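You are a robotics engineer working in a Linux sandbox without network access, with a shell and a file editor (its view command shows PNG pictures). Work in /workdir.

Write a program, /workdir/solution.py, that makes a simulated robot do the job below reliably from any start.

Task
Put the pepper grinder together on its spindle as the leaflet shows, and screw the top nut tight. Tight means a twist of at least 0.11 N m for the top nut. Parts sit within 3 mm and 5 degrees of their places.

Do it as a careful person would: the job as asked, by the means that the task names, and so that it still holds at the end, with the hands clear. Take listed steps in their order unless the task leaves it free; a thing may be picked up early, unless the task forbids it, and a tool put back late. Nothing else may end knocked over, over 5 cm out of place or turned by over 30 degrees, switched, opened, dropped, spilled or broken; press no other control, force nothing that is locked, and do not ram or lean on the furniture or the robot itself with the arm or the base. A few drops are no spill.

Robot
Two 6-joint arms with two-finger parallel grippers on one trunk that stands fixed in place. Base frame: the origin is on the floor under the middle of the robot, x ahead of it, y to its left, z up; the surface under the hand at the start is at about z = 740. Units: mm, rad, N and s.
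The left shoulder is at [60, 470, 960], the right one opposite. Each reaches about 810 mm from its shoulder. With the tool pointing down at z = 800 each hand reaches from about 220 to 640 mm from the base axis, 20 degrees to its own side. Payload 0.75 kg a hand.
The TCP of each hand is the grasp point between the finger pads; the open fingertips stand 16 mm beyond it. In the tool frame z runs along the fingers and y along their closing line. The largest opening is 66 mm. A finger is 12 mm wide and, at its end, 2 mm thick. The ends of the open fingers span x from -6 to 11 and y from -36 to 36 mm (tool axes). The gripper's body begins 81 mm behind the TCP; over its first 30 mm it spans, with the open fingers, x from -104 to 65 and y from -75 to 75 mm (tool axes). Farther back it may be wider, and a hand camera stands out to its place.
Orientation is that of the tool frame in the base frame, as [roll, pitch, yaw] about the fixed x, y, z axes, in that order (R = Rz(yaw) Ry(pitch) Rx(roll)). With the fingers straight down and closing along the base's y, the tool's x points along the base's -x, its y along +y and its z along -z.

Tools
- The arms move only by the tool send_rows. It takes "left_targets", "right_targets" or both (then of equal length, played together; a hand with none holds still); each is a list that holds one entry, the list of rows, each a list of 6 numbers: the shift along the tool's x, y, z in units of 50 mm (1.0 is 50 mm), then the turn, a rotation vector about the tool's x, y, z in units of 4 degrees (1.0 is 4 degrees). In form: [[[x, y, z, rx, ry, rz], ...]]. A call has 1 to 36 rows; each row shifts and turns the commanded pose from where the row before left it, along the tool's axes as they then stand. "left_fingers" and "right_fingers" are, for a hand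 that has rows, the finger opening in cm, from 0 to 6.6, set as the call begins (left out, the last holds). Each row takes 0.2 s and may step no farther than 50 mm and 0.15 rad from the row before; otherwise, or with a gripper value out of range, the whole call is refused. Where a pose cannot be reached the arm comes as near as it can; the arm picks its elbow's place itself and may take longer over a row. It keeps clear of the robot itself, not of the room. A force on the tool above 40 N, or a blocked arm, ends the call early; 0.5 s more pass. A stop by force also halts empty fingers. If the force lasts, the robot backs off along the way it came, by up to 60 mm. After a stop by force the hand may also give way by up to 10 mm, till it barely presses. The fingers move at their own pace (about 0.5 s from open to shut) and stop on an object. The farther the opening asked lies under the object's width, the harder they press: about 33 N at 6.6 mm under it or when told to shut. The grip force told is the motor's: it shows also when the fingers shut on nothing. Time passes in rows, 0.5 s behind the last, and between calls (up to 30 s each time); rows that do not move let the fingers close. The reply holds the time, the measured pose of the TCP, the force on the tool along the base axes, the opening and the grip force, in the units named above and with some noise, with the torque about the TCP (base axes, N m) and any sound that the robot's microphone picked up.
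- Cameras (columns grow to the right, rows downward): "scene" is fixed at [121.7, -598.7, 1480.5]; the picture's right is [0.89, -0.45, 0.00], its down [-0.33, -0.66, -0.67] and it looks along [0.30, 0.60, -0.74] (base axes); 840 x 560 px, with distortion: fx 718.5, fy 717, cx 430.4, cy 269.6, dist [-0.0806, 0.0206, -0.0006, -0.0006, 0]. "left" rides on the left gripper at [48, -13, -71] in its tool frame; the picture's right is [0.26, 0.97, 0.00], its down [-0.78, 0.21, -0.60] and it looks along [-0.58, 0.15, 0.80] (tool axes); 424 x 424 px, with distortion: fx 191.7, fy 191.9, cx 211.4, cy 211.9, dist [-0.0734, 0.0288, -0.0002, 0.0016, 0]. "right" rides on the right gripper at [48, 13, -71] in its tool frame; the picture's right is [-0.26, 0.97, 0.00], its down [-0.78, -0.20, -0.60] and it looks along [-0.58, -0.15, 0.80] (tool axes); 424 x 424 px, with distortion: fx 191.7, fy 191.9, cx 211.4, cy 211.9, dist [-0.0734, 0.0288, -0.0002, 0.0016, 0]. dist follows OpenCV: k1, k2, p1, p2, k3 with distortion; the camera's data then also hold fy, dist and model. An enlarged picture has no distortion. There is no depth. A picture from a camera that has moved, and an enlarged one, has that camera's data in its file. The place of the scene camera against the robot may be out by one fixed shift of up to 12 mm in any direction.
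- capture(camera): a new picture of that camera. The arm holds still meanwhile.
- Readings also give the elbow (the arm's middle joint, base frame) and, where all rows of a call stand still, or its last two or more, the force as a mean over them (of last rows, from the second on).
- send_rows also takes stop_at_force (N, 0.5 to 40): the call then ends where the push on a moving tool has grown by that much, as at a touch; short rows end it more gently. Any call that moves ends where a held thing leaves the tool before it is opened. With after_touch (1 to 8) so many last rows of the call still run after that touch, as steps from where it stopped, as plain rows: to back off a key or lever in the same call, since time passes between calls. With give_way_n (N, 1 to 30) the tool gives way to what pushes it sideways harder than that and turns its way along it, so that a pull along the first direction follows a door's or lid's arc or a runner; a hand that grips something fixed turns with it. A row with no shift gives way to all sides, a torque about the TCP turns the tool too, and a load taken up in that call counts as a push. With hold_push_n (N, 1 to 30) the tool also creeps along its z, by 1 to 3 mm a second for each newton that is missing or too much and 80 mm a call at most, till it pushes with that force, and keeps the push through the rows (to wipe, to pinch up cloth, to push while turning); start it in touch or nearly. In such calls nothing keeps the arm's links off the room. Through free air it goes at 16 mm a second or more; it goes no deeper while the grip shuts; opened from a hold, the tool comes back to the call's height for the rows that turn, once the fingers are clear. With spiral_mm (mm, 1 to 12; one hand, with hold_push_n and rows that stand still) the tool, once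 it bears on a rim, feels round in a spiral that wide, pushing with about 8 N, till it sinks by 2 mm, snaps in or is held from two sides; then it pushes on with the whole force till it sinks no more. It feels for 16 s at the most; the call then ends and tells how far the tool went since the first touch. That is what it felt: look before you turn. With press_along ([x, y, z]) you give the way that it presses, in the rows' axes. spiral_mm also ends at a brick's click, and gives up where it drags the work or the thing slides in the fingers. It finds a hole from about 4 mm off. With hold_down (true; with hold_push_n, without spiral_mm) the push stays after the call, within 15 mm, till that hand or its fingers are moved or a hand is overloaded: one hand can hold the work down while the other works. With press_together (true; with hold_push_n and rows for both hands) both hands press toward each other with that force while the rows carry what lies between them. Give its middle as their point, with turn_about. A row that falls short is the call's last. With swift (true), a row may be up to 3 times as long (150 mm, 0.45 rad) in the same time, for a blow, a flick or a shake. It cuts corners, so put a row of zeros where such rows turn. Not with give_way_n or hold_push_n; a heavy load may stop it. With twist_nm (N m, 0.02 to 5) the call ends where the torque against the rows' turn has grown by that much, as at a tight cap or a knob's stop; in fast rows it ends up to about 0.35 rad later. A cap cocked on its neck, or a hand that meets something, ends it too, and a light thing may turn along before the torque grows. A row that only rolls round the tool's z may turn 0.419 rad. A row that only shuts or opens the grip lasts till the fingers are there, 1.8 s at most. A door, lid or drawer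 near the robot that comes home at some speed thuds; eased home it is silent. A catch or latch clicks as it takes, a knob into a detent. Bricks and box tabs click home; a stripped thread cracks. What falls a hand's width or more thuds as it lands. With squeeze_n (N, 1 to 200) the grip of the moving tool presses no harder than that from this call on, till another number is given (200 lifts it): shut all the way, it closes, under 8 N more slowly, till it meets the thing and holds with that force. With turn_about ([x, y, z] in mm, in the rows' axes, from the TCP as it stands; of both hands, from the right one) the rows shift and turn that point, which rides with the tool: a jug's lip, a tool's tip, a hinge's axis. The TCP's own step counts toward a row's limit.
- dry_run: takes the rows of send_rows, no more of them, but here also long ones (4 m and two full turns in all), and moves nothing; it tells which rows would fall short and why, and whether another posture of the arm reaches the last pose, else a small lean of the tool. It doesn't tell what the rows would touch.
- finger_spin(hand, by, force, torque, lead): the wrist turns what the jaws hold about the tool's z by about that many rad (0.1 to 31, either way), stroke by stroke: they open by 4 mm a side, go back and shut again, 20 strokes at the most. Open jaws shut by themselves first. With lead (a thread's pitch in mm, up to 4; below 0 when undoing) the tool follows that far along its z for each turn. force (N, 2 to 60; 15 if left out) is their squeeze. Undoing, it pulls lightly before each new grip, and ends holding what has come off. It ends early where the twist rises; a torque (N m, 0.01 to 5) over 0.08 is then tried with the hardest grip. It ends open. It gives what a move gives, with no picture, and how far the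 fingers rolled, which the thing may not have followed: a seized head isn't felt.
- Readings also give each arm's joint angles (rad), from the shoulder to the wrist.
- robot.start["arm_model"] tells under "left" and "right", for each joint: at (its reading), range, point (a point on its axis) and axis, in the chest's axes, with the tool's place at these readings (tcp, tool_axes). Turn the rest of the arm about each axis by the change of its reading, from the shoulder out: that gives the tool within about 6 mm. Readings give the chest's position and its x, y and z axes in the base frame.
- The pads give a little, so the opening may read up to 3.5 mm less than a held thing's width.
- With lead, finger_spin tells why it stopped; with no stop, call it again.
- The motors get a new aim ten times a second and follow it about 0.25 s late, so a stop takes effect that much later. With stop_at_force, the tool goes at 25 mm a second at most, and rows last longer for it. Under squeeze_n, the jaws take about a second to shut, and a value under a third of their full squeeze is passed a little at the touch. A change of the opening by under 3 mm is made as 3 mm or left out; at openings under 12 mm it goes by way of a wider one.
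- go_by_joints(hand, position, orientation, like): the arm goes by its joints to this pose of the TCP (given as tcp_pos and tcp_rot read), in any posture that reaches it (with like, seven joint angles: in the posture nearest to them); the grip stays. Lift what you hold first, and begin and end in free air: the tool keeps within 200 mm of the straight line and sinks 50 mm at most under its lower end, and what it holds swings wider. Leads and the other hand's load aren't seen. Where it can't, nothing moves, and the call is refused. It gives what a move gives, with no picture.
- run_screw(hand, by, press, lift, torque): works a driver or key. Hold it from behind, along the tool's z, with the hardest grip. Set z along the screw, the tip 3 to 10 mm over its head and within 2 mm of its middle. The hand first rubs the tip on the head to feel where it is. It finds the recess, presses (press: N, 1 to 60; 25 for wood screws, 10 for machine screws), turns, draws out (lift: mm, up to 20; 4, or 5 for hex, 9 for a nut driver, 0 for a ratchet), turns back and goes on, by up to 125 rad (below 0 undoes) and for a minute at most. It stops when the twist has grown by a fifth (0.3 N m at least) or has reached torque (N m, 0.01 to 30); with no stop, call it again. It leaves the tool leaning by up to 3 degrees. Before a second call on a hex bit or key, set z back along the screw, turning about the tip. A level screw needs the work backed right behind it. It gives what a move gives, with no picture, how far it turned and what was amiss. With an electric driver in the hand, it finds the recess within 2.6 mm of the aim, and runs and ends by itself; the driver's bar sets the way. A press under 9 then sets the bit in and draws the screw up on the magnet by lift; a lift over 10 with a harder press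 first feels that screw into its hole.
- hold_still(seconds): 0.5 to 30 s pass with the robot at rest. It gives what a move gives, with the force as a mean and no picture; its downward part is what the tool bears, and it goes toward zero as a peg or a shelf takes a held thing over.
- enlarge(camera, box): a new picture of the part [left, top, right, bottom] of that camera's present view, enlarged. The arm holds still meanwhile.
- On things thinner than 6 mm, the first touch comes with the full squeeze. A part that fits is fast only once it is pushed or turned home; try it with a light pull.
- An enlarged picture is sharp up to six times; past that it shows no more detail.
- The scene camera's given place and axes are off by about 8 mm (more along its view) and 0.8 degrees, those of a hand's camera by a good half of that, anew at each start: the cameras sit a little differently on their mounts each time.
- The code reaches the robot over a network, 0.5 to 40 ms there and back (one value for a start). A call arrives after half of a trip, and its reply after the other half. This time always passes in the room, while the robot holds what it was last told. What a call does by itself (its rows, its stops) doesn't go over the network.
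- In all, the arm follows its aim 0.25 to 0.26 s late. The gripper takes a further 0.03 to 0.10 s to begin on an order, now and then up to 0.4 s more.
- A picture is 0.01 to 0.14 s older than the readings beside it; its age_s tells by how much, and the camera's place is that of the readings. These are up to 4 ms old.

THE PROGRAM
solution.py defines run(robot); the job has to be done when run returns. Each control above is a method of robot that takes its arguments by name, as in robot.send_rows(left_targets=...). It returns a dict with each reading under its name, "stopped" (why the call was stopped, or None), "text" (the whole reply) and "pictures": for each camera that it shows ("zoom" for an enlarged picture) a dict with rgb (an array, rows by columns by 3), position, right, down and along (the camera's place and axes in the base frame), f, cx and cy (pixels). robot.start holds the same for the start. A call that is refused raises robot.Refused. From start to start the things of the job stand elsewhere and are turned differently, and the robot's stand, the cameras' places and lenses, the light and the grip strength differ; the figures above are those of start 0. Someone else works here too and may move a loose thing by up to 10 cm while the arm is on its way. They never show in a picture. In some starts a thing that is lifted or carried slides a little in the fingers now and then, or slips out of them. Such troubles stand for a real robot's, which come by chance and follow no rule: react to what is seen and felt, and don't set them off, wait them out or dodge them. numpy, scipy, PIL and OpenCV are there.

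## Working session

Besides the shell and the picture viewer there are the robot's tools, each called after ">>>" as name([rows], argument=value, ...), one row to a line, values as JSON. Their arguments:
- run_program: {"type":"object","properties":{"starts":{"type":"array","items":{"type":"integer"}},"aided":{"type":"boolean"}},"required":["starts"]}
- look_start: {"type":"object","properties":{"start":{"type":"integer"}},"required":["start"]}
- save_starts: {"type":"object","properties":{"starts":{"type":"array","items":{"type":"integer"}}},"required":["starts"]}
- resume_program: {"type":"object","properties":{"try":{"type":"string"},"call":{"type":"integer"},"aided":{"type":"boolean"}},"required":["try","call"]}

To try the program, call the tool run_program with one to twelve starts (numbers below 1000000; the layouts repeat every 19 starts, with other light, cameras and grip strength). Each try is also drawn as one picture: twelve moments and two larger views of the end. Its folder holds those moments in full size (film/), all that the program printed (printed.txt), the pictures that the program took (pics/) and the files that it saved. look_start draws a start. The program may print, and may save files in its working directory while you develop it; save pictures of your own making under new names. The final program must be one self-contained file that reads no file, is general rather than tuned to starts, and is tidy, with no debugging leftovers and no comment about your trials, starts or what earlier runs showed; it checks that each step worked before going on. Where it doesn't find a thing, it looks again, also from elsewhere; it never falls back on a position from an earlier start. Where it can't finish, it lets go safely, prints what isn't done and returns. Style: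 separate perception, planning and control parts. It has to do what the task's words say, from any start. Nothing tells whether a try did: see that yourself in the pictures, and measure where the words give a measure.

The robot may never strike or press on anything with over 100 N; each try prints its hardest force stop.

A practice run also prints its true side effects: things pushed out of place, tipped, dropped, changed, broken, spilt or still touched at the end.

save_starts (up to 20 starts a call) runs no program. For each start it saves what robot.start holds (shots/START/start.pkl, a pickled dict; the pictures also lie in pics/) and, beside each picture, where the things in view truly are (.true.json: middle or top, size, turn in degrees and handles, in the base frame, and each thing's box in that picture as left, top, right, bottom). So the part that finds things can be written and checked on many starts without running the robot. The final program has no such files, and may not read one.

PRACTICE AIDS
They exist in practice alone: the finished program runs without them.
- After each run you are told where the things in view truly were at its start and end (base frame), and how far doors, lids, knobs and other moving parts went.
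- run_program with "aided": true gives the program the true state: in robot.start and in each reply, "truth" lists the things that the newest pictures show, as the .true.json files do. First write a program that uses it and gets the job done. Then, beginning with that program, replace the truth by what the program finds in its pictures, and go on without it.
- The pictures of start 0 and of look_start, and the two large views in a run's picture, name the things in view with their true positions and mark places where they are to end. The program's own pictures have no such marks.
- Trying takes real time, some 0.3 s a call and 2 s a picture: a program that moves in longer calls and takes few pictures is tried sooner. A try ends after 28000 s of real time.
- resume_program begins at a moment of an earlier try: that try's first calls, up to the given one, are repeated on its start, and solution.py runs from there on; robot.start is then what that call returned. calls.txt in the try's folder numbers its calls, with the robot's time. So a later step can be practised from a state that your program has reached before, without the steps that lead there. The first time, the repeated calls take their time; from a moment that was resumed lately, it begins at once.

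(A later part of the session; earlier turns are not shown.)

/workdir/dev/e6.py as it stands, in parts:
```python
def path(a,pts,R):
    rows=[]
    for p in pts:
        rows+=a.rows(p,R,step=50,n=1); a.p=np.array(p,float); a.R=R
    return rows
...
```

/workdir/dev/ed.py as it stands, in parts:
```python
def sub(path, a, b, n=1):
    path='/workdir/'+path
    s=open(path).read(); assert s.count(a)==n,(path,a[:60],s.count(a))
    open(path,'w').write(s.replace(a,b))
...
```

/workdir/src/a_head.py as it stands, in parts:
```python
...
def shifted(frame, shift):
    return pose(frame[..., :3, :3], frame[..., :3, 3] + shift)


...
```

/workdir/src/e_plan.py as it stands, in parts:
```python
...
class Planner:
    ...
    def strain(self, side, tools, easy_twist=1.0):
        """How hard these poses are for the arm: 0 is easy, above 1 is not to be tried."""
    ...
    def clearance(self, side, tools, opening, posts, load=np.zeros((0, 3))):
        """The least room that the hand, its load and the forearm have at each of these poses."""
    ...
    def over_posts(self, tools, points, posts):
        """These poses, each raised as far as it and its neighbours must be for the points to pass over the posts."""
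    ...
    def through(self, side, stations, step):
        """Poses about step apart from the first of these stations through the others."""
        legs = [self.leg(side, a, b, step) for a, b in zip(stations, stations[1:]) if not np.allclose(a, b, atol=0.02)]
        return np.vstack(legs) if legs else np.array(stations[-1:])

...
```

```bash
cd /workdir; awk 'length>120 {print FILENAME": "FNR": "length}' src/*.py; (timeout 400 python3 dev/t_right.py 1 24 > /tmp/r1.txt 2>&1 &) ; timeout 400 python3 dev/t_right.py 2 24 > /tmp/r2.txt 2>&1; sleep 20; cat /tmp/r1.txt /tmp/r2.txt
```

```text
src/e_plan.py: 481: 121
src/e_plan.py: 485: 121
src/e_plan.py: 501: 121
8 ring 90 [ 593. -175.] 161 : r 48/-19(0.5) -> r -42/-180(1.7) lean 0; 3s
4 bush 90 [308. 109.] 14 : l 35/14(1.0) -> l -37/-100(2.4) lean 18; 3s
15 bush 90 [478. -64.] -17 : r 0/-17(1.2) -> r -5/110(16.8) lean 85; r -42/-70(0.6) -> r 48/100(0.6) lean 0; 6s
18 barrel 91 [ 344. -118.] -86 : FAIL 1s
0 collar 90 [388. -66.] 173 : r 48/-7(0.6) -> r -42/160(0.1) lean 0; 4s
14 nut 90 [386. -31.] -122 : r 20/58(0.0) -> r -44/-60(3.8) lean 26; 1s
13 bush 90 [ 434. -280.] 44 : r 42/-136(2.1) -> r -48/-60(1.2) lean 0; 4s
18 ring 90 [388. 276.] -166 : l -42/-166(1.2) -> l 48/-120(0.9) lean 0; 5s
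14 head 180 [ 367. -153.] 51 : r 48/-30(1.3) -> r -47/140(16.3) lean 85; r 48/140(0.2) -> r -42/-50(0.5) lean 0; 7s
14 nut 90 [321. 287.] 3 : l -42/3(0.0) -> l 48/60(2.0) lean 0; 2s
11 head 180 [ 491. -141.] 115 : r 48/-20(0.3) -> r -47/-60(16.4) lean 85; r 48/-60(0.2) -> r -42/-40(0.2) lean 0; 5s
1 head 180 [296. 196.] -111 : l 48/-140(0.1) -> l -47/30(16.2) lean 85; l 20/30(0.0) -> l -37/20(2.3) lean 33; 6s
14 ring 90 [410. 220.] 121 : l 20/121(1.6) -> l -31/-130(2.3) lean 39; 3s
1 nut 90 [302. 104.] 110 : l 20/-70(0.9) -> l -44/50(3.1) lean 26; 2s
18 nut 180 [360. 263.] -28 : l 48/-120(0.5) -> l -47/-140(15.7) lean 85; l 48/-140(0.7) -> l -42/50(0.0) lean 0; 3s
2 guide 180 [317. 231.] 151 : l 48/-120(0.8) -> l -47/-150(17.8) lean 85; 3s
18 nut 90 [398. -95.] 97 : r -20/97(0.3) -> r 44/130(3.5) lean 26; 2s
16 nut 90 [ 456. -172.] 117 : r -42/117(0.4) -> r 48/0(3.3) lean 0; 1s
8 barrel 91 [ 527. -158.] -37 : r 0/143(0.7) -> r -74/140(6.0) lean 17; 2s
9 barrel 91 [388.  30.] -43 : l 0/-43(0.8) -> l 74/-130(4.0) lean 17; 2s
0 head 180 [420. 122.] 48 : l 48/30(0.1) -> l -47/50(16.2) lean 85; l -48/-130(0.8) -> l 42/10(0.6) lean 0; 6s
12 barrel 91 [317. -21.] -109 : r 20/71(0.3) -> r -54/-50(2.5) lean 17; 3s
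15 collar 90 [347. -86.] -154 : FAIL 1s
18 nut 90 [419. 155.] -134 : l 20/46(1.0) -> l -44/80(2.2) lean 26; 1s
15 bush 90 [361. 172.] -147 : l -42/33(0.1) -> l 48/40(1.4) lean 0; 4s
6 guide 180 [ 328. -194.] -81 : r -42/-50(0.1) -> r 53/-60(15.8) lean 85; 3s
13 bush 90 [ 445. -263.] -24 : r 35/156(1.3) -> r -37/-70(2.7) lean 18; 4s
12 head 180 [333.  33.] 168 : r -48/-60(0.7) -> r 47/140(16.3) lean 85; r 48/-40(1.0) -> r -42/-30(0.7) lean 0; 7s
16 head 92 [306. -30.] 4 : r -20/4(0.9) -> r 39/120(2.5) lean 33; 3s
7 head 180 [484.  71.] 70 : l -42/160(0.8) -> l 53/30(17.0) lean 85; l 42/-150(0.6) -> l -48/50(1.5) lean 0; 6s
13 barrel 91 [ 341. -238.] 138 : r 42/-42(0.1) -> r -49/-30(1.2) lean 0; 3s
9 head 92 [501. -76.] 6 : r -35/-174(1.0) -> r -42/-90(16.3) lean 85; l -48/90(0.6) -> l 42/-10(0.1) lean 0; 5s
16 collar 90 [463.  17.] 141 : l 20/-39(0.0) -> l -30/160(2.1) lean 40; 3s
11 cone 110 [510.  53.] 69 : FAIL 1s
12 bush 90 [ 351. -217.] -144 : r -20/36(0.9) -> r 52/-40(4.2) lean 18; 3s
9 barrel 91 [513. -53.] 143 : FAIL 1s
6 nut 90 [492.  82.] 96 : l 48/-84(1.1) -> l -42/90(1.7) lean 0; 1s
7 collar 90 [326. -89.] -115 : r -20/-115(1.1) -> r 30/0(2.1) lean 40; 3s
7 collar 90 [ 308. -171.] 120 : r 48/120(0.6) -> r -42/-10(0.1) lean 0; 6s
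11 cone 90 [535. 193.] 27 : l 20/27(0.9) -> l 25/-140(17.3) lean 85; l 48/40(0.6) -> l -42/-130(0.4) lean 0; 7s
16 guide 90 [487. -90.] 68 : FAIL 1s
9 nut 180 [ 374. -128.] 154 : r 48/-30(0.5) -> r -47/-70(16.4) lean 85; r -42/110(0.1) -> r 48/-40(1.2) lean 0; 4s
4 collar 90 [ 305. -108.] -176 : r 20/4(0.1) -> r -30/110(2.0) lean 40; 3s
11 nut 180 [326. 322.] -19 : l 48/70(0.6) -> l -47/70(20.7) lean 85; l 48/70(0.7) -> l -42/-30(5.0) lean 0; 3s
2 bush 90 [323.  46.] -48 : r -42/-48(0.7) -> r 48/120(0.7) lean 0; 5s
6 collar 90 [ 290. -146.] -104 : r -48/76(2.0) -> r 42/-80(0.3) lean 0; 5s
9 collar 90 [429.  21.] -77 : l -42/103(0.5) -> l 48/0(1.1) lean 0; 3s
8 head 180 [405.  34.] 97 : l 48/10(0.2) -> l -47/50(16.1) lean 85; l -48/-130(0.8) -> l 42/10(0.6) lean 0; 6s
```

```bash
cd /workdir; cat dev/replay.py | head -30; sed -n 478,503p src/e_plan.py; cat dev/ed.py
```

```text
import sys; sys.path.insert(0,'/workdir/dev')
from lib import *
load_src(globals())
class Fake:
    def __init__(s,p): s.p=p
    def capture(s,camera): return dict(pictures={camera:s.p['p']})
class RView(View):
    def __init__(s,p,zs,model,opening=66):
        View.__init__(s,Fake(p),p['side'],model,opening); s.zs=[Picture(z['p']) for z in zs]; s.rec=p
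    def zoom(s,points):
        best=max(s.zs+[s.wide],key=lambda z:z.focal[0]*z.shows(z.project(points)).mean()**6)
        return best
def views(run,tag=None):
    D,P=load(run); M={s:ArmModel(D['start'],s) for s in SIDES}; V=[]
    for i,p in enumerate(P):
        if p['zoom'] or (tag and not p['tag'].startswith(tag)): continue
        zs=[]
        for z in P[i+1:]:
            if not z['zoom']: break
            zs.append(z)
        V.append(RView(p,zs,M[p['side']],p['r'][p['side']+'_opening']))
    T={NAMES[t['name']]:np.array(t['centre']) for t in D['start']['truth'] if t['name'] in NAMES}
    for p in P:
        for n,t in p['truth'].items(): T.setdefault(n,np.array(t['centre']))
    return D,M,V,T
def draw(pic,solid,place,hidden=lambda p:np.zeros(len(p),bool),im=None,col=(0,255,0),k=1):
    if im is None: im=cv2.resize(pic.rgb.astype(np.uint8),None,fx=k,fy=k,interpolation=cv2.INTER_CUBIC)
    for u,v in (outline(pic,solid,place,hidden).pixels+.5)*k-.5: cv2.circle(im,(int(u*16),int(v*16)),12,col,-1,cv2.LINE_AA,4)
    return im
        for spot in [*ends[:, :2, 3], *spots[detours < 140]]:
            before, after = (pose(rotation, [*spot, height]) for height in ends[:, 2, 3])
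            halves = [np.vstack([a[None], self.leg(side, a, b, step)]) for a, b in ((start, before), (after, goal))]
            ways.append(np.vstack([start[None], *(self.over_posts(half, points, posts) for half in halves), goal[None]]))
        enough = min(self.clearance(side, ends, opening, posts, load).min() - 1, MARGIN - 5)
        for way in sorted(ways, key=lambda way: self.hazard(way, load))[:12]:
            tools = self.through(side, way, step)
            if self.strain(side, tools).max() < 1.2 and self.clearance(side, tools, opening, posts, load).min() > enough:
                return tools
        return self.route(side, start, goal, opening, step, load)

    def through(self, side, stations, step):
        """Poses about step apart from the first of these stations through the others."""
        legs = [self.leg(side, a, b, step) for a, b in zip(stations, stations[1:]) if not np.allclose(a, b, atol=0.02)]
        return np.vstack(legs) if legs else np.array(stations[-1:])

    def route(self, side, start, goal, opening, step, load):
        """The lowest way from start to goal that keeps clear, or else the clearest one."""
        posts, options = self.posts(self.world.bodies()), []
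        ends = self.clearance(side, np.array([start, goal]), opening, posts, load).min()
        for (back, retreat), height in itertools.product(((0, 0), (70, 0), (20, 50)), ROUTE_HEIGHTS):
            rise, fall = (self.raised(end, height, retreat) for end in (start, goal))
            across = self.leg(side, rise, fall, 10)
            tools = self.through(side, [start, rise, shifted(across[len(across) // 2], [-back, 0, 0]), fall, goal], step)
            room = min(self.clearance(side, tools, opening, posts, load).min(), MARGIN, ends)
            options.append((room - 10 * max(self.strain(side, tools).max() - 1.4, 0), tools))
def sub(path, a, b, n=1):
    path='/workdir/'+path
    s=open(path).read(); assert s.count(a)==n,(path,a[:60],s.count(a))
    open(path,'w').write(s.replace(a,b))
def cut(path, a, b, new):
    """replace from the start of a up to the start of b"""
    path='/workdir/'+path
    s=open(path).read(); i=s.index(a); j=s.index(b,i+1) if b else len(s)
    open(path,'w').write(s[:i]+new+s[j:])
```

```bash
cd /workdir; python3 - <<'E'
import sys; sys.path.insert(0,'dev')
from ed import *
f='src/e_plan.py'
sub(f,"""            ways.append(np.vstack([start[None], *(self.over_posts(half, points, posts) for half in halves), goal[None]]))
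""","""            ways.append(np.vstack([ends[:1], *(self.over_posts(half, points, posts) for half in halves), ends[1:]]))
""")
sub(f,"""            if self.strain(side, tools).max() < 1.2 and self.clearance(side, tools, opening, posts, load).min() > enough:
""","""            room = self.clearance(side, tools, opening, posts, load).min()
            if room > enough and self.strain(side, tools).max() < 1.2:
""")
sub(f,"""            tools = self.through(side, [start, rise, shifted(across[len(across) // 2], [-back, 0, 0]), fall, goal], step)
""","""            halfway = shifted(across[len(across) // 2], [-back, 0, 0])
            tools = self.through(side, [start, rise, halfway, fall, goal], step)
""")
E
grep -n "def load_src" -A8 dev/lib.py; dev/mk.sh dev/dbg.py
```

```text
4:def load_src(g,*names):
5-    for f in sorted(glob.glob('/workdir/src/*.py')):
6-        if not names or os.path.basename(f)[0] in names: exec(compile(open(f).read(),f,'exec'),g)
7-import numpy as np, cv2
8-np.set_printoptions(precision=2,suppress=True,linewidth=200)
9-NAMES={'pepper grinder foot':'foot','cone burr':'cone','ring burr':'ring','spindle bush':'bush','pepper grinder barrel':'barrel','spindle guide':'guide','pepper grinder head':'head','brass collar':'collar','top nut':'nut'}
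10-def load(run):
11-    D=pickle.load(open(f'/workdir/runs/{run}/log.pkl','rb')); last=D['start']; pics=[]
12-    for i,l in enumerate(D['log']):
2318 solution.py
```

>>> run_program(starts=[15,16,38,22,27,24], aided=true)

```text
start 15: the program ran to its end; ended at 736 s after 694 calls; force stops 0; side effects: none; picture: runs/039_start15/film.png
truly, at the start (base frame, mm): pepper grinder foot middle [370.0, -146.0, 823.0], turned -6.0 degrees; cone burr middle [327.0, 167.0, 749.0], turned -135.0 degrees; ring burr middle [511.0, -186.0, 748.0], turned 136.0 degrees; spindle bush middle [457.0, 250.0, 752.0], turned -142.0 degrees; pepper grinder barrel middle [431.0, 32.0, 787.0], turned -170.0 degrees; spindle guide middle [360.0, -32.0, 747.0], turned 179.0 degrees; pepper grinder head middle [336.0, 46.0, 756.0], turned -54.0 degrees; brass collar middle [299.0, -32.0, 744.0], turned -138.0 degrees; top nut middle [506.0, 49.0, 750.0], turned -28.0 degrees; leaflet middle [674.0, -15.0, 873.0], turned -90.0 degrees
truly, at the end (base frame, mm): pepper grinder foot middle [370.0, -145.0, 823.0], turned -15.0 degrees; pepper grinder barrel middle [370.0, -145.0, 801.0], turned -164.0 degrees; spindle guide middle [371.0, -145.0, 849.0], turned 95.0 degrees; pepper grinder head middle [371.0, -145.0, 873.0], turned -58.0 degrees; brass collar middle [371.0, -145.0, 893.0], turned -66.0 degrees; top nut middle [370.0, -145.0, 907.0], turned -79.0 degrees
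Setback: the cone burr slipped out of the fingers
The grinder is together and its top nut is tight.

start 16: the program ran to its end; ended at 702 s after 661 calls; force stops 0; side effects: none; picture: runs/039_start16/film.png
truly, at the start (base frame, mm): pepper grinder foot middle [303.0, 270.0, 823.0], turned 146.0 degrees; cone burr middle [380.0, -62.0, 749.0], turned -6.0 degrees; ring burr middle [477.0, 55.0, 748.0], turned 173.0 degrees; spindle bush middle [409.0, 73.0, 752.0], turned 159.0 degrees; pepper grinder barrel middle [396.0, 182.0, 787.0], turned -135.0 degrees; spindle guide middle [359.0, -179.0, 747.0], turned -2.0 degrees; pepper grinder head middle [288.0, -16.0, 756.0], turned -135.0 degrees; brass collar middle [416.0, -105.0, 744.0], turned -147.0 degrees; top nut middle [287.0, -92.0, 750.0], turned -60.0 degrees; leaflet middle [624.0, -65.0, 873.0], turned -90.0 degrees; leaflet middle [616.0, 360.0, 873.0], turned 90.0 degrees
truly, at the end (base frame, mm): pepper grinder foot middle [350.0, -107.0, 823.0], turned 64.0 degrees; pepper grinder barrel middle [350.0, -107.0, 801.0], turned 162.0 degrees; spindle guide middle [350.0, -106.0, 849.0], turned -19.0 degrees; pepper grinder head middle [350.0, -106.0, 873.0], turned -37.0 degrees; brass collar middle [350.0, -106.0, 893.0], turned -76.0 degrees; top nut middle [350.0, -107.0, 907.0], turned 179.0 degrees; leaflet middle [616.0, 360.0, 873.0], turned 90.0 degrees
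The grinder is together and its top nut is tight.

start 38: the program ran to its end; ended at 781 s after 759 calls; force stops 0; side effects: none; picture: runs/039_start38/film.png
truly, at the start (base frame, mm): pepper grinder foot middle [365.0, -232.0, 823.0], turned 71.0 degrees; cone burr middle [375.0, 82.0, 749.0], turned -31.0 degrees; ring burr middle [383.0, 151.0, 748.0], turned 47.0 degrees; spindle bush middle [439.0, 180.0, 752.0], turned -103.0 degrees; pepper grinder barrel middle [354.0, -19.0, 787.0], turned 121.0 degrees; spindle guide middle [459.0, -281.0, 747.0], turned -118.0 degrees; pepper grinder head middle [455.0, -135.0, 756.0], turned -163.0 degrees; brass collar middle [534.0, 24.0, 744.0], turned -46.0 degrees; top nut middle [462.0, -18.0, 750.0], turned 127.0 degrees; leaflet middle [674.0, -165.0, 873.0], turned -90.0 degrees; leaflet middle [666.0, 260.0, 873.0], turned 90.0 degrees
truly, at the end (base frame, mm): pepper grinder foot middle [447.0, 106.0, 823.0], turned 49.0 degrees; pepper grinder barrel middle [448.0, 106.0, 801.0], turned 135.0 degrees; spindle guide middle [447.0, 106.0, 849.0], turned -167.0 degrees; pepper grinder head middle [447.0, 106.0, 873.0], turned 149.0 degrees; brass collar middle [447.0, 106.0, 893.0], turned 1.0 degrees; top nut middle [447.0, 106.0, 907.0], turned 141.0 degrees
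The grinder is together and its top nut is tight.

start 22: the program ran to its end; ended at 770 s after 757 calls; force stops 0; side effects: none; picture: runs/039_start22/film.png
truly, at the start (base frame, mm): pepper grinder foot middle [451.0, -107.0, 823.0], turned 143.0 degrees; cone burr middle [337.0, -277.0, 749.0], turned -127.0 degrees; ring burr middle [452.0, 137.0, 748.0], turned -158.0 degrees; spindle bush middle [345.0, -21.0, 752.0], turned -116.0 degrees; pepper grinder barrel middle [332.0, 124.0, 787.0], turned -81.0 degrees; spindle guide middle [342.0, -117.0, 747.0], turned 50.0 degrees; pepper grinder head middle [408.0, 24.0, 756.0], turned 157.0 degrees; brass collar middle [479.0, -4.0, 744.0], turned 5.0 degrees; top nut middle [428.0, -315.0, 750.0], turned -94.0 degrees; leaflet middle [674.0, -115.0, 873.0], turned -90.0 degrees; leaflet middle [666.0, 310.0, 873.0], turned 90.0 degrees
truly, at the end (base frame, mm): pepper grinder foot middle [431.0, -79.0, 823.0], turned 94.0 degrees; pepper grinder barrel middle [430.0, -78.0, 801.0], turned -126.0 degrees; spindle guide middle [431.0, -78.0, 849.0], turned 90.0 degrees; pepper grinder head middle [431.0, -78.0, 873.0], turned 142.0 degrees; brass collar middle [431.0, -78.0, 893.0], turned 7.0 degrees; top nut middle [431.0, -79.0, 907.0], turned -166.0 degrees
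Setback: the fingers did not get hold of the head
Setback: the top nut is not where it was
The grinder is together and its top nut is tight.

start 27: the program ran to its end; ended at 708 s after 688 calls; force stops 0; side effects: none; picture: runs/039_start27/film.png
truly, at the start (base frame, mm): pepper grinder foot middle [479.0, -49.0, 823.0], turned -157.0 degrees; cone burr middle [585.0, 183.0, 749.0], turned -98.0 degrees; ring burr middle [395.0, -37.0, 748.0], turned -1.0 degrees; spindle bush middle [360.0, 210.0, 752.0], turned 137.0 degrees; pepper grinder barrel middle [490.0, 92.0, 787.0], turned -8.0 degrees; spindle guide middle [581.0, 29.0, 747.0], turned -109.0 degrees; pepper grinder head middle [489.0, 226.0, 756.0], turned 40.0 degrees; brass collar middle [486.0, -237.0, 744.0], turned 26.0 degrees; top nut middle [454.0, -125.0, 750.0], turned -88.0 degrees
truly, at the end (base frame, mm): pepper grinder foot middle [414.0, 81.0, 823.0], turned -133.0 degrees; pepper grinder barrel middle [415.0, 80.0, 801.0], turned 54.0 degrees; spindle guide middle [414.0, 80.0, 849.0], turned -161.0 degrees; pepper grinder head middle [414.0, 80.0, 873.0], turned 64.0 degrees; brass collar middle [414.0, 80.0, 893.0], turned 124.0 degrees; top nut middle [414.0, 81.0, 907.0], turned -31.0 degrees
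The grinder is together and its top nut is tight.

start 24: the program ran to its end; ended at 730 s after 674 calls; force stops 0; side effects: none; picture: runs/039_start24/film.png
truly, at the start (base frame, mm): pepper grinder foot middle [476.0, -84.0, 823.0], turned 37.0 degrees; cone burr middle [307.0, 53.0, 749.0], turned 55.0 degrees; ring burr middle [390.0, -54.0, 748.0], turned -144.0 degrees; spindle bush middle [445.0, 101.0, 752.0], turned -66.0 degrees; pepper grinder barrel middle [399.0, 20.0, 787.0], turned -18.0 degrees; spindle guide middle [502.0, -241.0, 747.0], turned 34.0 degrees; pepper grinder head middle [364.0, 158.0, 756.0], turned 125.0 degrees; brass collar middle [381.0, -119.0, 744.0], turned 158.0 degrees; top nut middle [391.0, -325.0, 750.0], turned -14.0 degrees; leaflet middle [674.0, -115.0, 873.0], turned -90.0 degrees
truly, at the end (base frame, mm): pepper grinder foot middle [327.0, -16.0, 823.0], turned 45.0 degrees; pepper grinder barrel middle [327.0, -15.0, 801.0], turned 13.0 degrees; spindle guide middle [327.0, -15.0, 849.0], turned 95.0 degrees; pepper grinder head middle [327.0, -15.0, 873.0], turned 38.0 degrees; brass collar middle [326.0, -15.0, 893.0], turned 123.0 degrees; top nut middle [327.0, -16.0, 907.0], turned -11.0 degrees
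The grinder is together and its top nut is tight.
```

```bash
cd /workdir; for d in runs/039_*; do echo == $d; grep -E "PRINT|STOPPED|SHORT|FOUND|RIGHTING|SETDOWN|CPU|heard|Trace" $d/out.txt | cut -c1-200; done
```

```text
== runs/039_start15
150    STOPPED send_rows stopped in row 6 (left hand): the held thing left the tool; the commanded pose is now the measured one
151 PRINT Setback: the cone burr slipped out of the fingers
157 FOUND cone [  0.    -0.     1.   335.78 174.94 740.  ] ([334.0, 171.0, 749.0], 0)
198    SHORT row 1 (row 1: the arm can't take that pose from this posture; short by 0.0 mm and 0.052 rad)
198     heard: thud
477 SETDOWN nut left tilt 23 yaw -90 at [351. -24. 760.] lean 0
694 PRINT The grinder is together and its top nut is tight.
694 CPU 53.78822418 MB 351
== runs/039_start16
142 SETDOWN foot left tilt 35 yaw -60 at [ 357. -108.  866.] lean 0
342    STOPPED send_rows stopped in row 8 (left hand): it sank and bears again, or is held from two sides; the commanded pose is now the measured one
661 PRINT The grinder is together and its top nut is tight.
661 CPU 48.547184714 MB 363
== runs/039_start22
147 SETDOWN foot right tilt 9 yaw 50 at [438. -72. 864.] lean 0
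420 PRINT Setback: the fingers did not get hold of the head
424 FOUND head [  0.     0.     1.   413.92  24.48 740.  ] ([408.0, 24.0, 756.0], 0)
555 PRINT Setback: the top nut is not where it was
560 FOUND nut [   0.      0.      1.    499.95 -305.75  740.  ] ([494.0, -306.0, 750.0], 0)
757 PRINT The grinder is together and its top nut is tight.
757 CPU 51.231522226 MB 336
== runs/039_start24
136 SETDOWN foot right tilt 19 yaw 60 at [331. -16. 865.] lean 0
186     heard: thud
674 PRINT The grinder is together and its top nut is tight.
674 CPU 45.032421439 MB 340
== runs/039_start27
151 SETDOWN foot right tilt 33 yaw 60 at [411.  81. 865.] lean 0
343    STOPPED send_rows stopped in row 8 (left hand): it sank and bears again, or is held from two sides; the commanded pose is now the measured one
469 SETDOWN nut right tilt 35 yaw 20 at [352.  26. 759.] lean 0
688 PRINT The grinder is together and its top nut is tight.
688 CPU 49.244202407 MB 370
== runs/039_start38
149 SETDOWN foot right tilt 34 yaw 60 at [454.  99. 865.] lean 0
354    STOPPED send_rows stopped in row 8 (left hand): it sank and bears again, or is held from two sides; the commanded pose is now the measured one
522 SETDOWN nut right tilt 20 yaw 70 at [338.  53. 761.] lean 0
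759 PRINT The grinder is together and its top nut is tight.
759 CPU 50.234394456 MB 340
```

```bash
cd /workdir; n=$(grep -n "did not get hold of the head" runs/039_start22/out.txt | head -1 | cut -d: -f1); sed -n "$((n-24)),$((n+25))p" runs/039_start22/out.txt | cut -c1-200
```

```text
400     hold [ 2.59  0.27 14.18] [-20.2   0.1]
401       r enter rows 2 [436.08 -75.29 934.22] miss [-0.06 -0.46  2.32] [ 0.1 -0.1 -0. ] F [3. 4. 3.] op 47.8
402       r enter rows 1 [435.84 -75.52 932.32] miss [-0.3  -0.69  2.43] [ 0.2 -0.1 -0.1] F [2. 2. 4.] op 47.8
403       r enter rows 1 [436.05 -75.15 932.1 ] miss [-0.09 -0.33  4.2 ] [ 0.2 -0.3 -0.1] F [2. 1. 4.] op 47.8
404       r enter rows 1 [436.17 -75.16 930.19] miss [ 0.03 -0.34  4.3 ] [ 0.1 -0.2 -0. ] F [0. 0. 4.] op 47.8
405       r enter rows 1 [436.41 -74.6  928.99] miss [0.28 0.23 5.1 ] [ 0.2 -0.3 -0. ] F [2. 0. 4.] op 47.8
406       r enter rows 1 [436.36 -74.63 926.69] miss [0.22 0.2  4.79] [ 0.2 -0.3 -0. ] F [1. 1. 4.] op 47.8
406   ENTER guide True
407       r lower rows 3 [436.57 -74.82 911.86] miss [0.43 0.01 2.08] [ 0.2 -0.3  0. ] F [ 0. -1.  4.] op 47.8
408       r lower rows 3 [435.39 -74.84 896.89] miss [-0.75 -0.01  0.86] [-0.   0.  -0.1] F [-2. -2.  4.] op 47.8
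409       r lower rows 4 [435.59 -74.65 882.85] miss [-0.55  0.18  1.3 ] [-0.  -0.  -0.1] F [2. 2. 3.] op 47.8
410       r lower rows 3 [435.93 -74.83 869.69] miss [-0.21 -0.   -0.01] [-0.1 -0.  -0.1] F [1. 1. 5.] op 47.8
410   LOWER guide True -0.0
411       r let_go rows 2 [435.85 -74.85 869.4 ] miss [-0.28 -0.02 -0.31] [-0.2 -0.2  0.2] F [0. 1. 4.] op 65.8
412       r let_go rows 6 [433.73 -74.19 939.46] miss [ -2.41   0.64 -17.54] [-1.3  1.6  0.4] F [ 1.  2. -7.] op 65.8
414     locate locate_threaded guide 0.80 [437.13 -72.77 849.6 ] d [-0.36 -0.02  0.1 ] tilt 0.2
414     locate locate_threaded guide 0.83 [437.13 -72.79 849.62] d [-0.   -0.02  0.02] tilt 0.3
414 SEAT guide 0.83 [-0.34 -0.09  0.12] ([431.0, -74.0, 849.0], 0) ([432.0, -74.0, 823.0], 0)
414 SNAP head
415       r go rows 10 [414.51  22.76 821.61] miss [1.75 0.1  4.53] [-0.3 -0.4  0.2] F [1. 1. 4.] op 65.8
417     locate look_at head 0.72 [413.65  25.15 755.77] d [-0.56  1.96 -0.23] tilt 0.2
418       r take rows 5 [414.08  24.88 775.43] miss [1.91 0.24 4.59] [ 0.1 -0.4  0.1] F [-2. -3.  8.] op 65.8
419       r settle rows 5 [414.58  28.74 775.65] miss [ 2.41  4.11 12.81] [ 0.6 -1.1  1.1] F [-4. -3. 18.] op 65.8
420       r take rows 3 [409.31  19.42 792.62] miss [ -2.86  -5.21 -24.22] [-1.3  1.1 -0.2] F [ 6. 12. -7.] op 65.8
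420 PRINT Setback: the fingers did not get hold of the head
420 SNAP head
421       r find rows 10 [413.31  22.18 942.8 ] miss [  1.14  -2.45 -17.2 ] [-2.1  0.7  0.2] F [ 1.  1. -5.] op 65.8
422       r go rows 9 [384.48 -25.78 949.29] miss [  0.77   1.05 -10.71] [-1.2  0.4  0.1] F [10. 15. -0.] op 65.8
424   CAND head 0.71 [414.  24. 756.] lean 0 head 0; ([408.0, 24.0, 756.0], 0)
424 FOUND head [  0.     0.     1.   413.92  24.48 740.  ] ([408.0, 24.0, 756.0], 0)
425       r go rows 6 [414.9   19.81 816.92] miss [ 1.75 -3.34 -0.16] [-1.2  0.1 -0. ] F [ -9. -12.   2.] op 65.8
427     locate look_at head 0.77 [413.44  25.1  755.77] d [-0.48  0.61 -0.23] tilt 0.2
428       r take rows 4 [416.75  25.7  776.09] miss [4.1  1.94 5.25] [ 0.8 -0.7 -0.1] F [1. 1. 3.] op 65.8
429       r settle rows 5 [409.73  27.11 766.38] miss [-2.92  3.35  3.54] [ 0.3 -0.5  1.3] F [-3. -4.  8.] op 65.8
430       r settle rows 5 [409.77  24.36 760.37] miss [-2.87  0.6  -2.47] [-0.3  0.3 -0.2] F [1. 2. 4.] op 65.8
431       r settle rows 5 [410.21  24.16 760.11] miss [-2.44  0.4  -2.73] [-0.2  0.4 -0.2] F [-1.  1.  5.] op 65.8
432       r settle rows 5 [410.75  23.61 759.8 ] miss [-1.89 -0.15 -3.05] [-0.1  0.2 -0.3] F [0. 3. 3.] op 65.8
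433       r settle rows 5 [411.16  22.82 759.42] miss [-1.49 -0.94 -3.42] [-0.2  0.2  0.2] F [3. 6. 2.] op 65.8
434       r settle rows 5 [411.44  20.79 759.9 ] miss [-1.2  -2.97 -2.94] [-0.6  0.4  0.1] F [-4. -4.  2.] op 65.8
435       r settle rows 5 [413.24  22.38 761.62] miss [ 0.6  -1.38 -1.23] [-0.   0.1 -0.3] F [-4. -4.  2.] op 65.8
436       r take rows 2 [414.41  22.73 762.58] miss [ 1.77 -1.03 -0.27] [ 0.   0.  -0.7] F [ -9. -12.   1.] op 50.5
437       r pick rows 6 [412.58  17.86 784.01] miss [ -0.07  -5.9  -18.83] [-1.4  1.2 -0.4] F [ 2.  3. -8.] op 50.5
439     locate measure_hold head 0.55 [413.31  19.86 777.31] d [0.09 0.85 0.36] tilt 0.8
439     locate measure_hold head 0.57 [413.3   19.85 777.33] d [-0.    0.12  0.3 ] tilt 0.8
439     locate measure_hold head 0.58 [413.31  19.84 777.33] d [-1.21 -1.25  1.18] tilt 0.4
439     locate measure_hold head 0.56 [413.3   19.85 777.32] d [-1.22 -1.26  1.17] tilt 1.1
439     hold [1.04 0.33 9.65] [-19.26   0.41]
439 PICKED head right tilt 20 yaw 60 grip at [1.04 0.33 9.65] axis [-0.33  0.01 -0.94] ([408.0, 18.0, 778.0], 1)
440       r go rows 11 [428.73 -46.97 941.82] miss [ 1.85  0.17 -9.81] [-1.1  0.7  0.1] F [10. 12. -0.] op 50.5
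442     locate measure_hold head 0.67 [429.95 -45.39 935.26] d [ 0.   -0.01  0.07] tilt 0.3
```

```bash
cd /workdir; cp -r src src_039; sed -n '/^19[0-9] /p;/^20[0-3] /p' runs/039_start15/out.txt | cut -c1-190
```

```text
190     locate measure_hold cone 0.87 [ 375.58 -142.61  917.86] d [ 0.    0.02 -0.2 ] tilt 0.7
190     hold [ 2.56 -0.09 13.66] [-34.34  -0.09]
191       l enter rows 2 [ 372.27 -136.67  924.49] miss [-0.28  0.7  -1.22] [ 0.2 -0.1  0.1] F [-10.  22.  -2.] op 21.1
192       l enter rows 1 [ 371.87 -136.77  923.19] miss [-0.68  0.6  -0.52] [ 0.3 -0.1  0.1] F [-7. 17. -1.] op 21.1
193       l enter rows 2 [ 372.19 -137.05  922.59] miss [-0.35  0.31  0.88] [ 0.2 -0.1  0.1] F [ 2. -6.  3.] op 21.1
194       l enter rows 1 [ 372.1  -137.35  921.99] miss [-0.45  0.01  2.28] [ 0.2 -0.1  0.1] F [ 3. -7.  4.] op 21.1
195       l enter rows 1 [ 372.11 -137.24  920.29] miss [-0.44  0.12  2.58] [ 0.2 -0.1 -0. ] F [-5. 11.  0.] op 21.1
195   ENTER cone True
196       l lower rows 4 [ 373.8  -140.96  913.66] miss [ 1.26 -3.59  9.41] [-0.9 -0.7  0. ] F [ 1. -0.  8.] op 20.8
197       l lower rows 4 [ 374.05 -141.6   913.85] miss [ 1.51 -4.24 18.9 ] [-2.2 -1.1  0. ] F [  5. -11.  16.] op 20.8
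197   LOWER cone False 125.6
198    SHORT row 1 (row 1: the arm can't take that pose from this posture; short by 0.0 mm and 0.052 rad)
198     heard: thud
199       l let_go rows 2 [ 374.12 -140.8   913.45] miss [ 1.58 -3.44 18.49] [-1.9 -1.1  0. ] F [-8. 16. -2.] op 41.9
200       l let_go rows 5 [ 372.39 -137.74  954.89] miss [ -1.73   3.06 -20.6 ] [ 1.8  0.8 -0.3] F [-6. 13. -4.] op 41.9
202     locate locate_threaded cone 0.72 [ 375.64 -142.22  768.88] d [0.39 0.04 0.88] tilt 0.2
202     locate locate_threaded cone 0.72 [ 375.66 -142.23  768.82] d [ 0.02 -0.01 -0.06] tilt 0.1
202 SEAT cone 0.72 [0.44 0.06 0.82] ([371.0, -146.0, 768.0], 0) ([371.0, -146.0, 823.0], 0)
202 SNAP ring
203       l go rows 17 [ 279.48  447.56 1044.78] miss [-0.52 -2.44 -5.22] [ 0.1  0.8 -0.1] F [ 6. -1. -1.] op 41.9
```

>>> run_program(starts=[21,23,25,26,28,29,30,31], aided=true)

```text
start 21: the program ran to its end; ended at 732 s after 693 calls; force stops 0; side effects: none; picture: runs/040_start21/film.png
truly, at the start (base frame, mm): pepper grinder foot middle [340.0, 161.0, 823.0], turned -146.0 degrees; cone burr middle [486.0, 37.0, 749.0], turned -58.0 degrees; ring burr middle [481.0, -183.0, 748.0], turned 147.0 degrees; spindle bush middle [462.0, 176.0, 752.0], turned -172.0 degrees; pepper grinder barrel middle [448.0, 416.0, 787.0], turned 173.0 degrees; spindle guide middle [392.0, -183.0, 747.0], turned -133.0 degrees; pepper grinder head middle [497.0, 320.0, 756.0], turned 5.0 degrees; brass collar middle [535.0, -28.0, 744.0], turned -61.0 degrees; top nut middle [532.0, 136.0, 750.0], turned 123.0 degrees; leaflet middle [674.0, -15.0, 873.0], turned -90.0 degrees; leaflet middle [666.0, 410.0, 873.0], turned 90.0 degrees
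truly, at the end (base frame, mm): pepper grinder foot middle [385.0, 85.0, 823.0], turned -154.0 degrees; pepper grinder barrel middle [385.0, 86.0, 801.0], turned 170.0 degrees; spindle guide middle [386.0, 85.0, 849.0], turned -176.0 degrees; pepper grinder head middle [386.0, 85.0, 873.0], turned 17.0 degrees; brass collar middle [386.0, 85.0, 893.0], turned 12.0 degrees; top nut middle [385.0, 85.0, 907.0], turned -121.0 degrees
The grinder is together and its top nut is tight.

start 23: the program ran to its end; ended at 762 s after 737 calls; force stops 0; side effects: none; picture: runs/040_start23/film.png
truly, at the start (base frame, mm): pepper grinder foot middle [413.0, -79.0, 823.0], turned -168.0 degrees; cone burr middle [349.0, 215.0, 749.0], turned -23.0 degrees; ring burr middle [523.0, 2.0, 748.0], turned 78.0 degrees; spindle bush middle [309.0, -21.0, 752.0], turned 127.0 degrees; pepper grinder barrel middle [373.0, 120.0, 787.0], turned 156.0 degrees; spindle guide middle [421.0, -225.0, 747.0], turned 1.0 degrees; pepper grinder head middle [484.0, 193.0, 756.0], turned 66.0 degrees; brass collar middle [388.0, -3.0, 744.0], turned 85.0 degrees; top nut middle [423.0, 41.0, 750.0], turned -64.0 degrees; leaflet middle [674.0, -115.0, 873.0], turned -90.0 degrees
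truly, at the end (base frame, mm): pepper grinder foot middle [413.0, -79.0, 823.0], turned -178.0 degrees; pepper grinder barrel middle [413.0, -79.0, 801.0], turned 111.0 degrees; spindle guide middle [413.0, -79.0, 849.0], turned 74.0 degrees; pepper grinder head middle [414.0, -79.0, 873.0], turned -18.0 degrees; brass collar middle [414.0, -79.0, 893.0], turned 128.0 degrees; top nut middle [413.0, -79.0, 907.0], turned -152.0 degrees
Setback: the right hand was stopped on its way
Setback: the barrel slipped out of the fingers
The grinder is together and its top nut is tight.

start 25: the program ran to its end; ended at 718 s after 688 calls; force stops 0; side effects: none; picture: runs/040_start25/film.png
truly, at the start (base frame, mm): pepper grinder foot middle [410.0, -124.0, 823.0], turned 58.0 degrees; cone burr middle [481.0, 39.0, 749.0], turned 88.0 degrees; ring burr middle [426.0, -204.0, 748.0], turned 172.0 degrees; spindle bush middle [392.0, 4.0, 752.0], turned 57.0 degrees; pepper grinder barrel middle [428.0, 124.0, 787.0], turned 63.0 degrees; spindle guide middle [313.0, -176.0, 747.0], turned -150.0 degrees; pepper grinder head middle [384.0, 265.0, 756.0], turned -160.0 degrees; brass collar middle [481.0, -111.0, 744.0], turned 150.0 degrees; top nut middle [487.0, -34.0, 750.0], turned 3.0 degrees
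truly, at the end (base frame, mm): pepper grinder foot middle [410.0, -125.0, 823.0], turned 54.0 degrees; pepper grinder barrel middle [410.0, -125.0, 801.0], turned 93.0 degrees; spindle guide middle [410.0, -125.0, 849.0], turned 140.0 degrees; pepper grinder head middle [410.0, -125.0, 873.0], turned 113.0 degrees; brass collar middle [410.0, -125.0, 893.0], turned 67.0 degrees; top nut middle [410.0, -125.0, 907.0], turned -2.0 degrees
Setback: the brass collar is not where it was
The grinder is together and its top nut is tight.

start 26: the program ran to its end; ended at 681 s after 662 calls; force stops 0; side effects: none; picture: runs/040_start26/film.png
truly, at the start (base frame, mm): pepper grinder foot middle [414.0, -36.0, 823.0], turned 120.0 degrees; cone burr middle [489.0, 190.0, 749.0], turned 134.0 degrees; ring burr middle [316.0, 152.0, 748.0], turned 153.0 degrees; spindle bush middle [342.0, -88.0, 752.0], turned -90.0 degrees; pepper grinder barrel middle [390.0, 106.0, 787.0], turned 91.0 degrees; spindle guide middle [380.0, -157.0, 747.0], turned -102.0 degrees; pepper grinder head middle [409.0, 329.0, 756.0], turned -63.0 degrees; brass collar middle [294.0, 227.0, 744.0], turned -113.0 degrees; top nut middle [412.0, 174.0, 750.0], turned 163.0 degrees; leaflet middle [616.0, 410.0, 873.0], turned 90.0 degrees; leaflet middle [624.0, -15.0, 873.0], turned -90.0 degrees
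truly, at the end (base frame, mm): pepper grinder foot middle [381.0, 36.0, 823.0], turned 99.0 degrees; pepper grinder barrel middle [381.0, 37.0, 801.0], turned 85.0 degrees; spindle guide middle [381.0, 36.0, 849.0], turned -34.0 degrees; pepper grinder head middle [381.0, 36.0, 873.0], turned -35.0 degrees; brass collar middle [381.0, 36.0, 893.0], turned 173.0 degrees; top nut middle [381.0, 36.0, 907.0], turned 115.0 degrees; leaflet middle [616.0, 410.0, 873.0], turned 90.0 degrees
The grinder is together and its top nut is tight.

start 28: the program ran to its end; ended at 591 s after 590 calls; force stops 0; side effects: pm foot on the floor; pm cone on the floor; pm ring on the floor; pm bush on the floor; pm barrel on the floor; pm guide on the floor; picture: runs/040_start28/film.png
truly, at the start (base frame, mm): pepper grinder foot middle [511.0, -172.0, 823.0], turned -173.0 degrees; cone burr middle [530.0, -29.0, 749.0], turned 23.0 degrees; ring burr middle [405.0, 94.0, 748.0], turned 121.0 degrees; spindle bush middle [417.0, 28.0, 752.0], turned -90.0 degrees; pepper grinder barrel middle [490.0, 49.0, 787.0], turned -141.0 degrees; spindle guide middle [390.0, -242.0, 747.0], turned 31.0 degrees; pepper grinder head middle [549.0, 176.0, 756.0], turned -153.0 degrees; brass collar middle [490.0, -255.0, 744.0], turned -111.0 degrees; top nut middle [450.0, -75.0, 750.0], turned 41.0 degrees
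truly, at the end (base frame, mm): 
Setback: the ring burr is not where it was
Setback: the foot is not where it was
Stopped: Failure('the foot was not found')
Not done: fit the top nut, tighten the top nut

start 29: the program ran to its end; ended at 694 s after 669 calls; force stops 0; side effects: none; picture: runs/040_start29/film.png
truly, at the start (base frame, mm): pepper grinder foot middle [380.0, 135.0, 823.0], turned 50.0 degrees; cone burr middle [409.0, 30.0, 749.0], turned -81.0 degrees; ring burr middle [331.0, -215.0, 748.0], turned 85.0 degrees; spindle bush middle [478.0, 43.0, 752.0], turned 119.0 degrees; pepper grinder barrel middle [449.0, 274.0, 787.0], turned 95.0 degrees; spindle guide middle [428.0, -217.0, 747.0], turned 142.0 degrees; pepper grinder head middle [476.0, -102.0, 756.0], turned -128.0 degrees; brass collar middle [394.0, -126.0, 744.0], turned -149.0 degrees; top nut middle [329.0, -76.0, 750.0], turned 103.0 degrees; leaflet middle [674.0, -115.0, 873.0], turned -90.0 degrees
truly, at the end (base frame, mm): pepper grinder foot middle [387.0, -35.0, 823.0], turned 45.0 degrees; pepper grinder barrel middle [386.0, -36.0, 801.0], turned 100.0 degrees; spindle guide middle [386.0, -36.0, 849.0], turned 117.0 degrees; pepper grinder head middle [386.0, -35.0, 873.0], turned -146.0 degrees; brass collar middle [386.0, -35.0, 893.0], turned 156.0 degrees; top nut middle [387.0, -35.0, 907.0], turned -68.0 degrees
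Setback: the spindle guide is not where it was
The grinder is together and its top nut is tight.

start 30: the program ran to its end; ended at 715 s after 696 calls; force stops 0; side effects: none; picture: runs/040_start30/film.png
truly, at the start (base frame, mm): pepper grinder foot middle [429.0, 18.0, 823.0], turned 94.0 degrees; cone burr middle [354.0, 116.0, 749.0], turned -3.0 degrees; ring burr middle [331.0, -205.0, 748.0], turned -64.0 degrees; spindle bush middle [438.0, 168.0, 752.0], turned 38.0 degrees; pepper grinder barrel middle [416.0, 239.0, 787.0], turned 176.0 degrees; spindle guide middle [453.0, -69.0, 747.0], turned -119.0 degrees; pepper grinder head middle [524.0, 306.0, 756.0], turned 79.0 degrees; brass collar middle [489.0, 154.0, 744.0], turned -25.0 degrees; top nut middle [461.0, 93.0, 750.0], turned -100.0 degrees; leaflet middle [674.0, -15.0, 873.0], turned -90.0 degrees; leaflet middle [666.0, 410.0, 873.0], turned 90.0 degrees
truly, at the end (base frame, mm): pepper grinder foot middle [379.0, 41.0, 823.0], turned 89.0 degrees; pepper grinder barrel middle [380.0, 41.0, 801.0], turned -166.0 degrees; spindle guide middle [380.0, 41.0, 849.0], turned -75.0 degrees; pepper grinder head middle [380.0, 41.0, 873.0], turned 7.0 degrees; brass collar middle [380.0, 41.0, 893.0], turned -9.0 degrees; top nut middle [379.0, 41.0, 907.0], turned -152.0 degrees
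The grinder is together and its top nut is tight.

start 31: the program ran to its end; ended at 458 s after 430 calls; force stops 0; side effects: none; picture: runs/040_start31/film.png
truly, at the start (base frame, mm): pepper grinder foot middle [310.0, 104.0, 823.0], turned 166.0 degrees; cone burr middle [264.0, -336.0, 749.0], turned 45.0 degrees; ring burr middle [306.0, 24.0, 748.0], turned -128.0 degrees; spindle bush middle [286.0, -44.0, 752.0], turned -12.0 degrees; pepper grinder barrel middle [292.0, 226.0, 787.0], turned -23.0 degrees; spindle guide middle [417.0, -290.0, 747.0], turned -62.0 degrees; pepper grinder head middle [403.0, -19.0, 756.0], turned -15.0 degrees; brass collar middle [384.0, -174.0, 744.0], turned -34.0 degrees; top nut middle [307.0, -163.0, 750.0], turned 102.0 degrees; leaflet middle [574.0, -165.0, 873.0], turned -90.0 degrees; leaflet middle [566.0, 260.0, 873.0], turned 90.0 degrees
truly, at the end (base frame, mm): pepper grinder foot middle [344.0, -93.0, 823.0], turned 126.0 degrees; pepper grinder barrel middle [344.0, -94.0, 801.0], turned 17.0 degrees; spindle guide middle [345.0, -94.0, 849.0], turned 18.0 degrees; pepper grinder head middle [345.0, -94.0, 873.0], turned 24.0 degrees; brass collar middle [371.0, -166.0, 749.0], turned -108.0 degrees; top nut middle [307.0, -163.0, 750.0], turned 102.0 degrees; leaflet middle [566.0, 260.0, 873.0], turned 90.0 degrees
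Setback: the barrel is not where it was
Setback: the right hand was stopped on its way
Setback: the brass collar slipped out of the fingers
Stopped: Failure('the brass collar has fallen where no hand can take it')
Not done: fit the brass collar, fit the top nut, tighten the top nut
```

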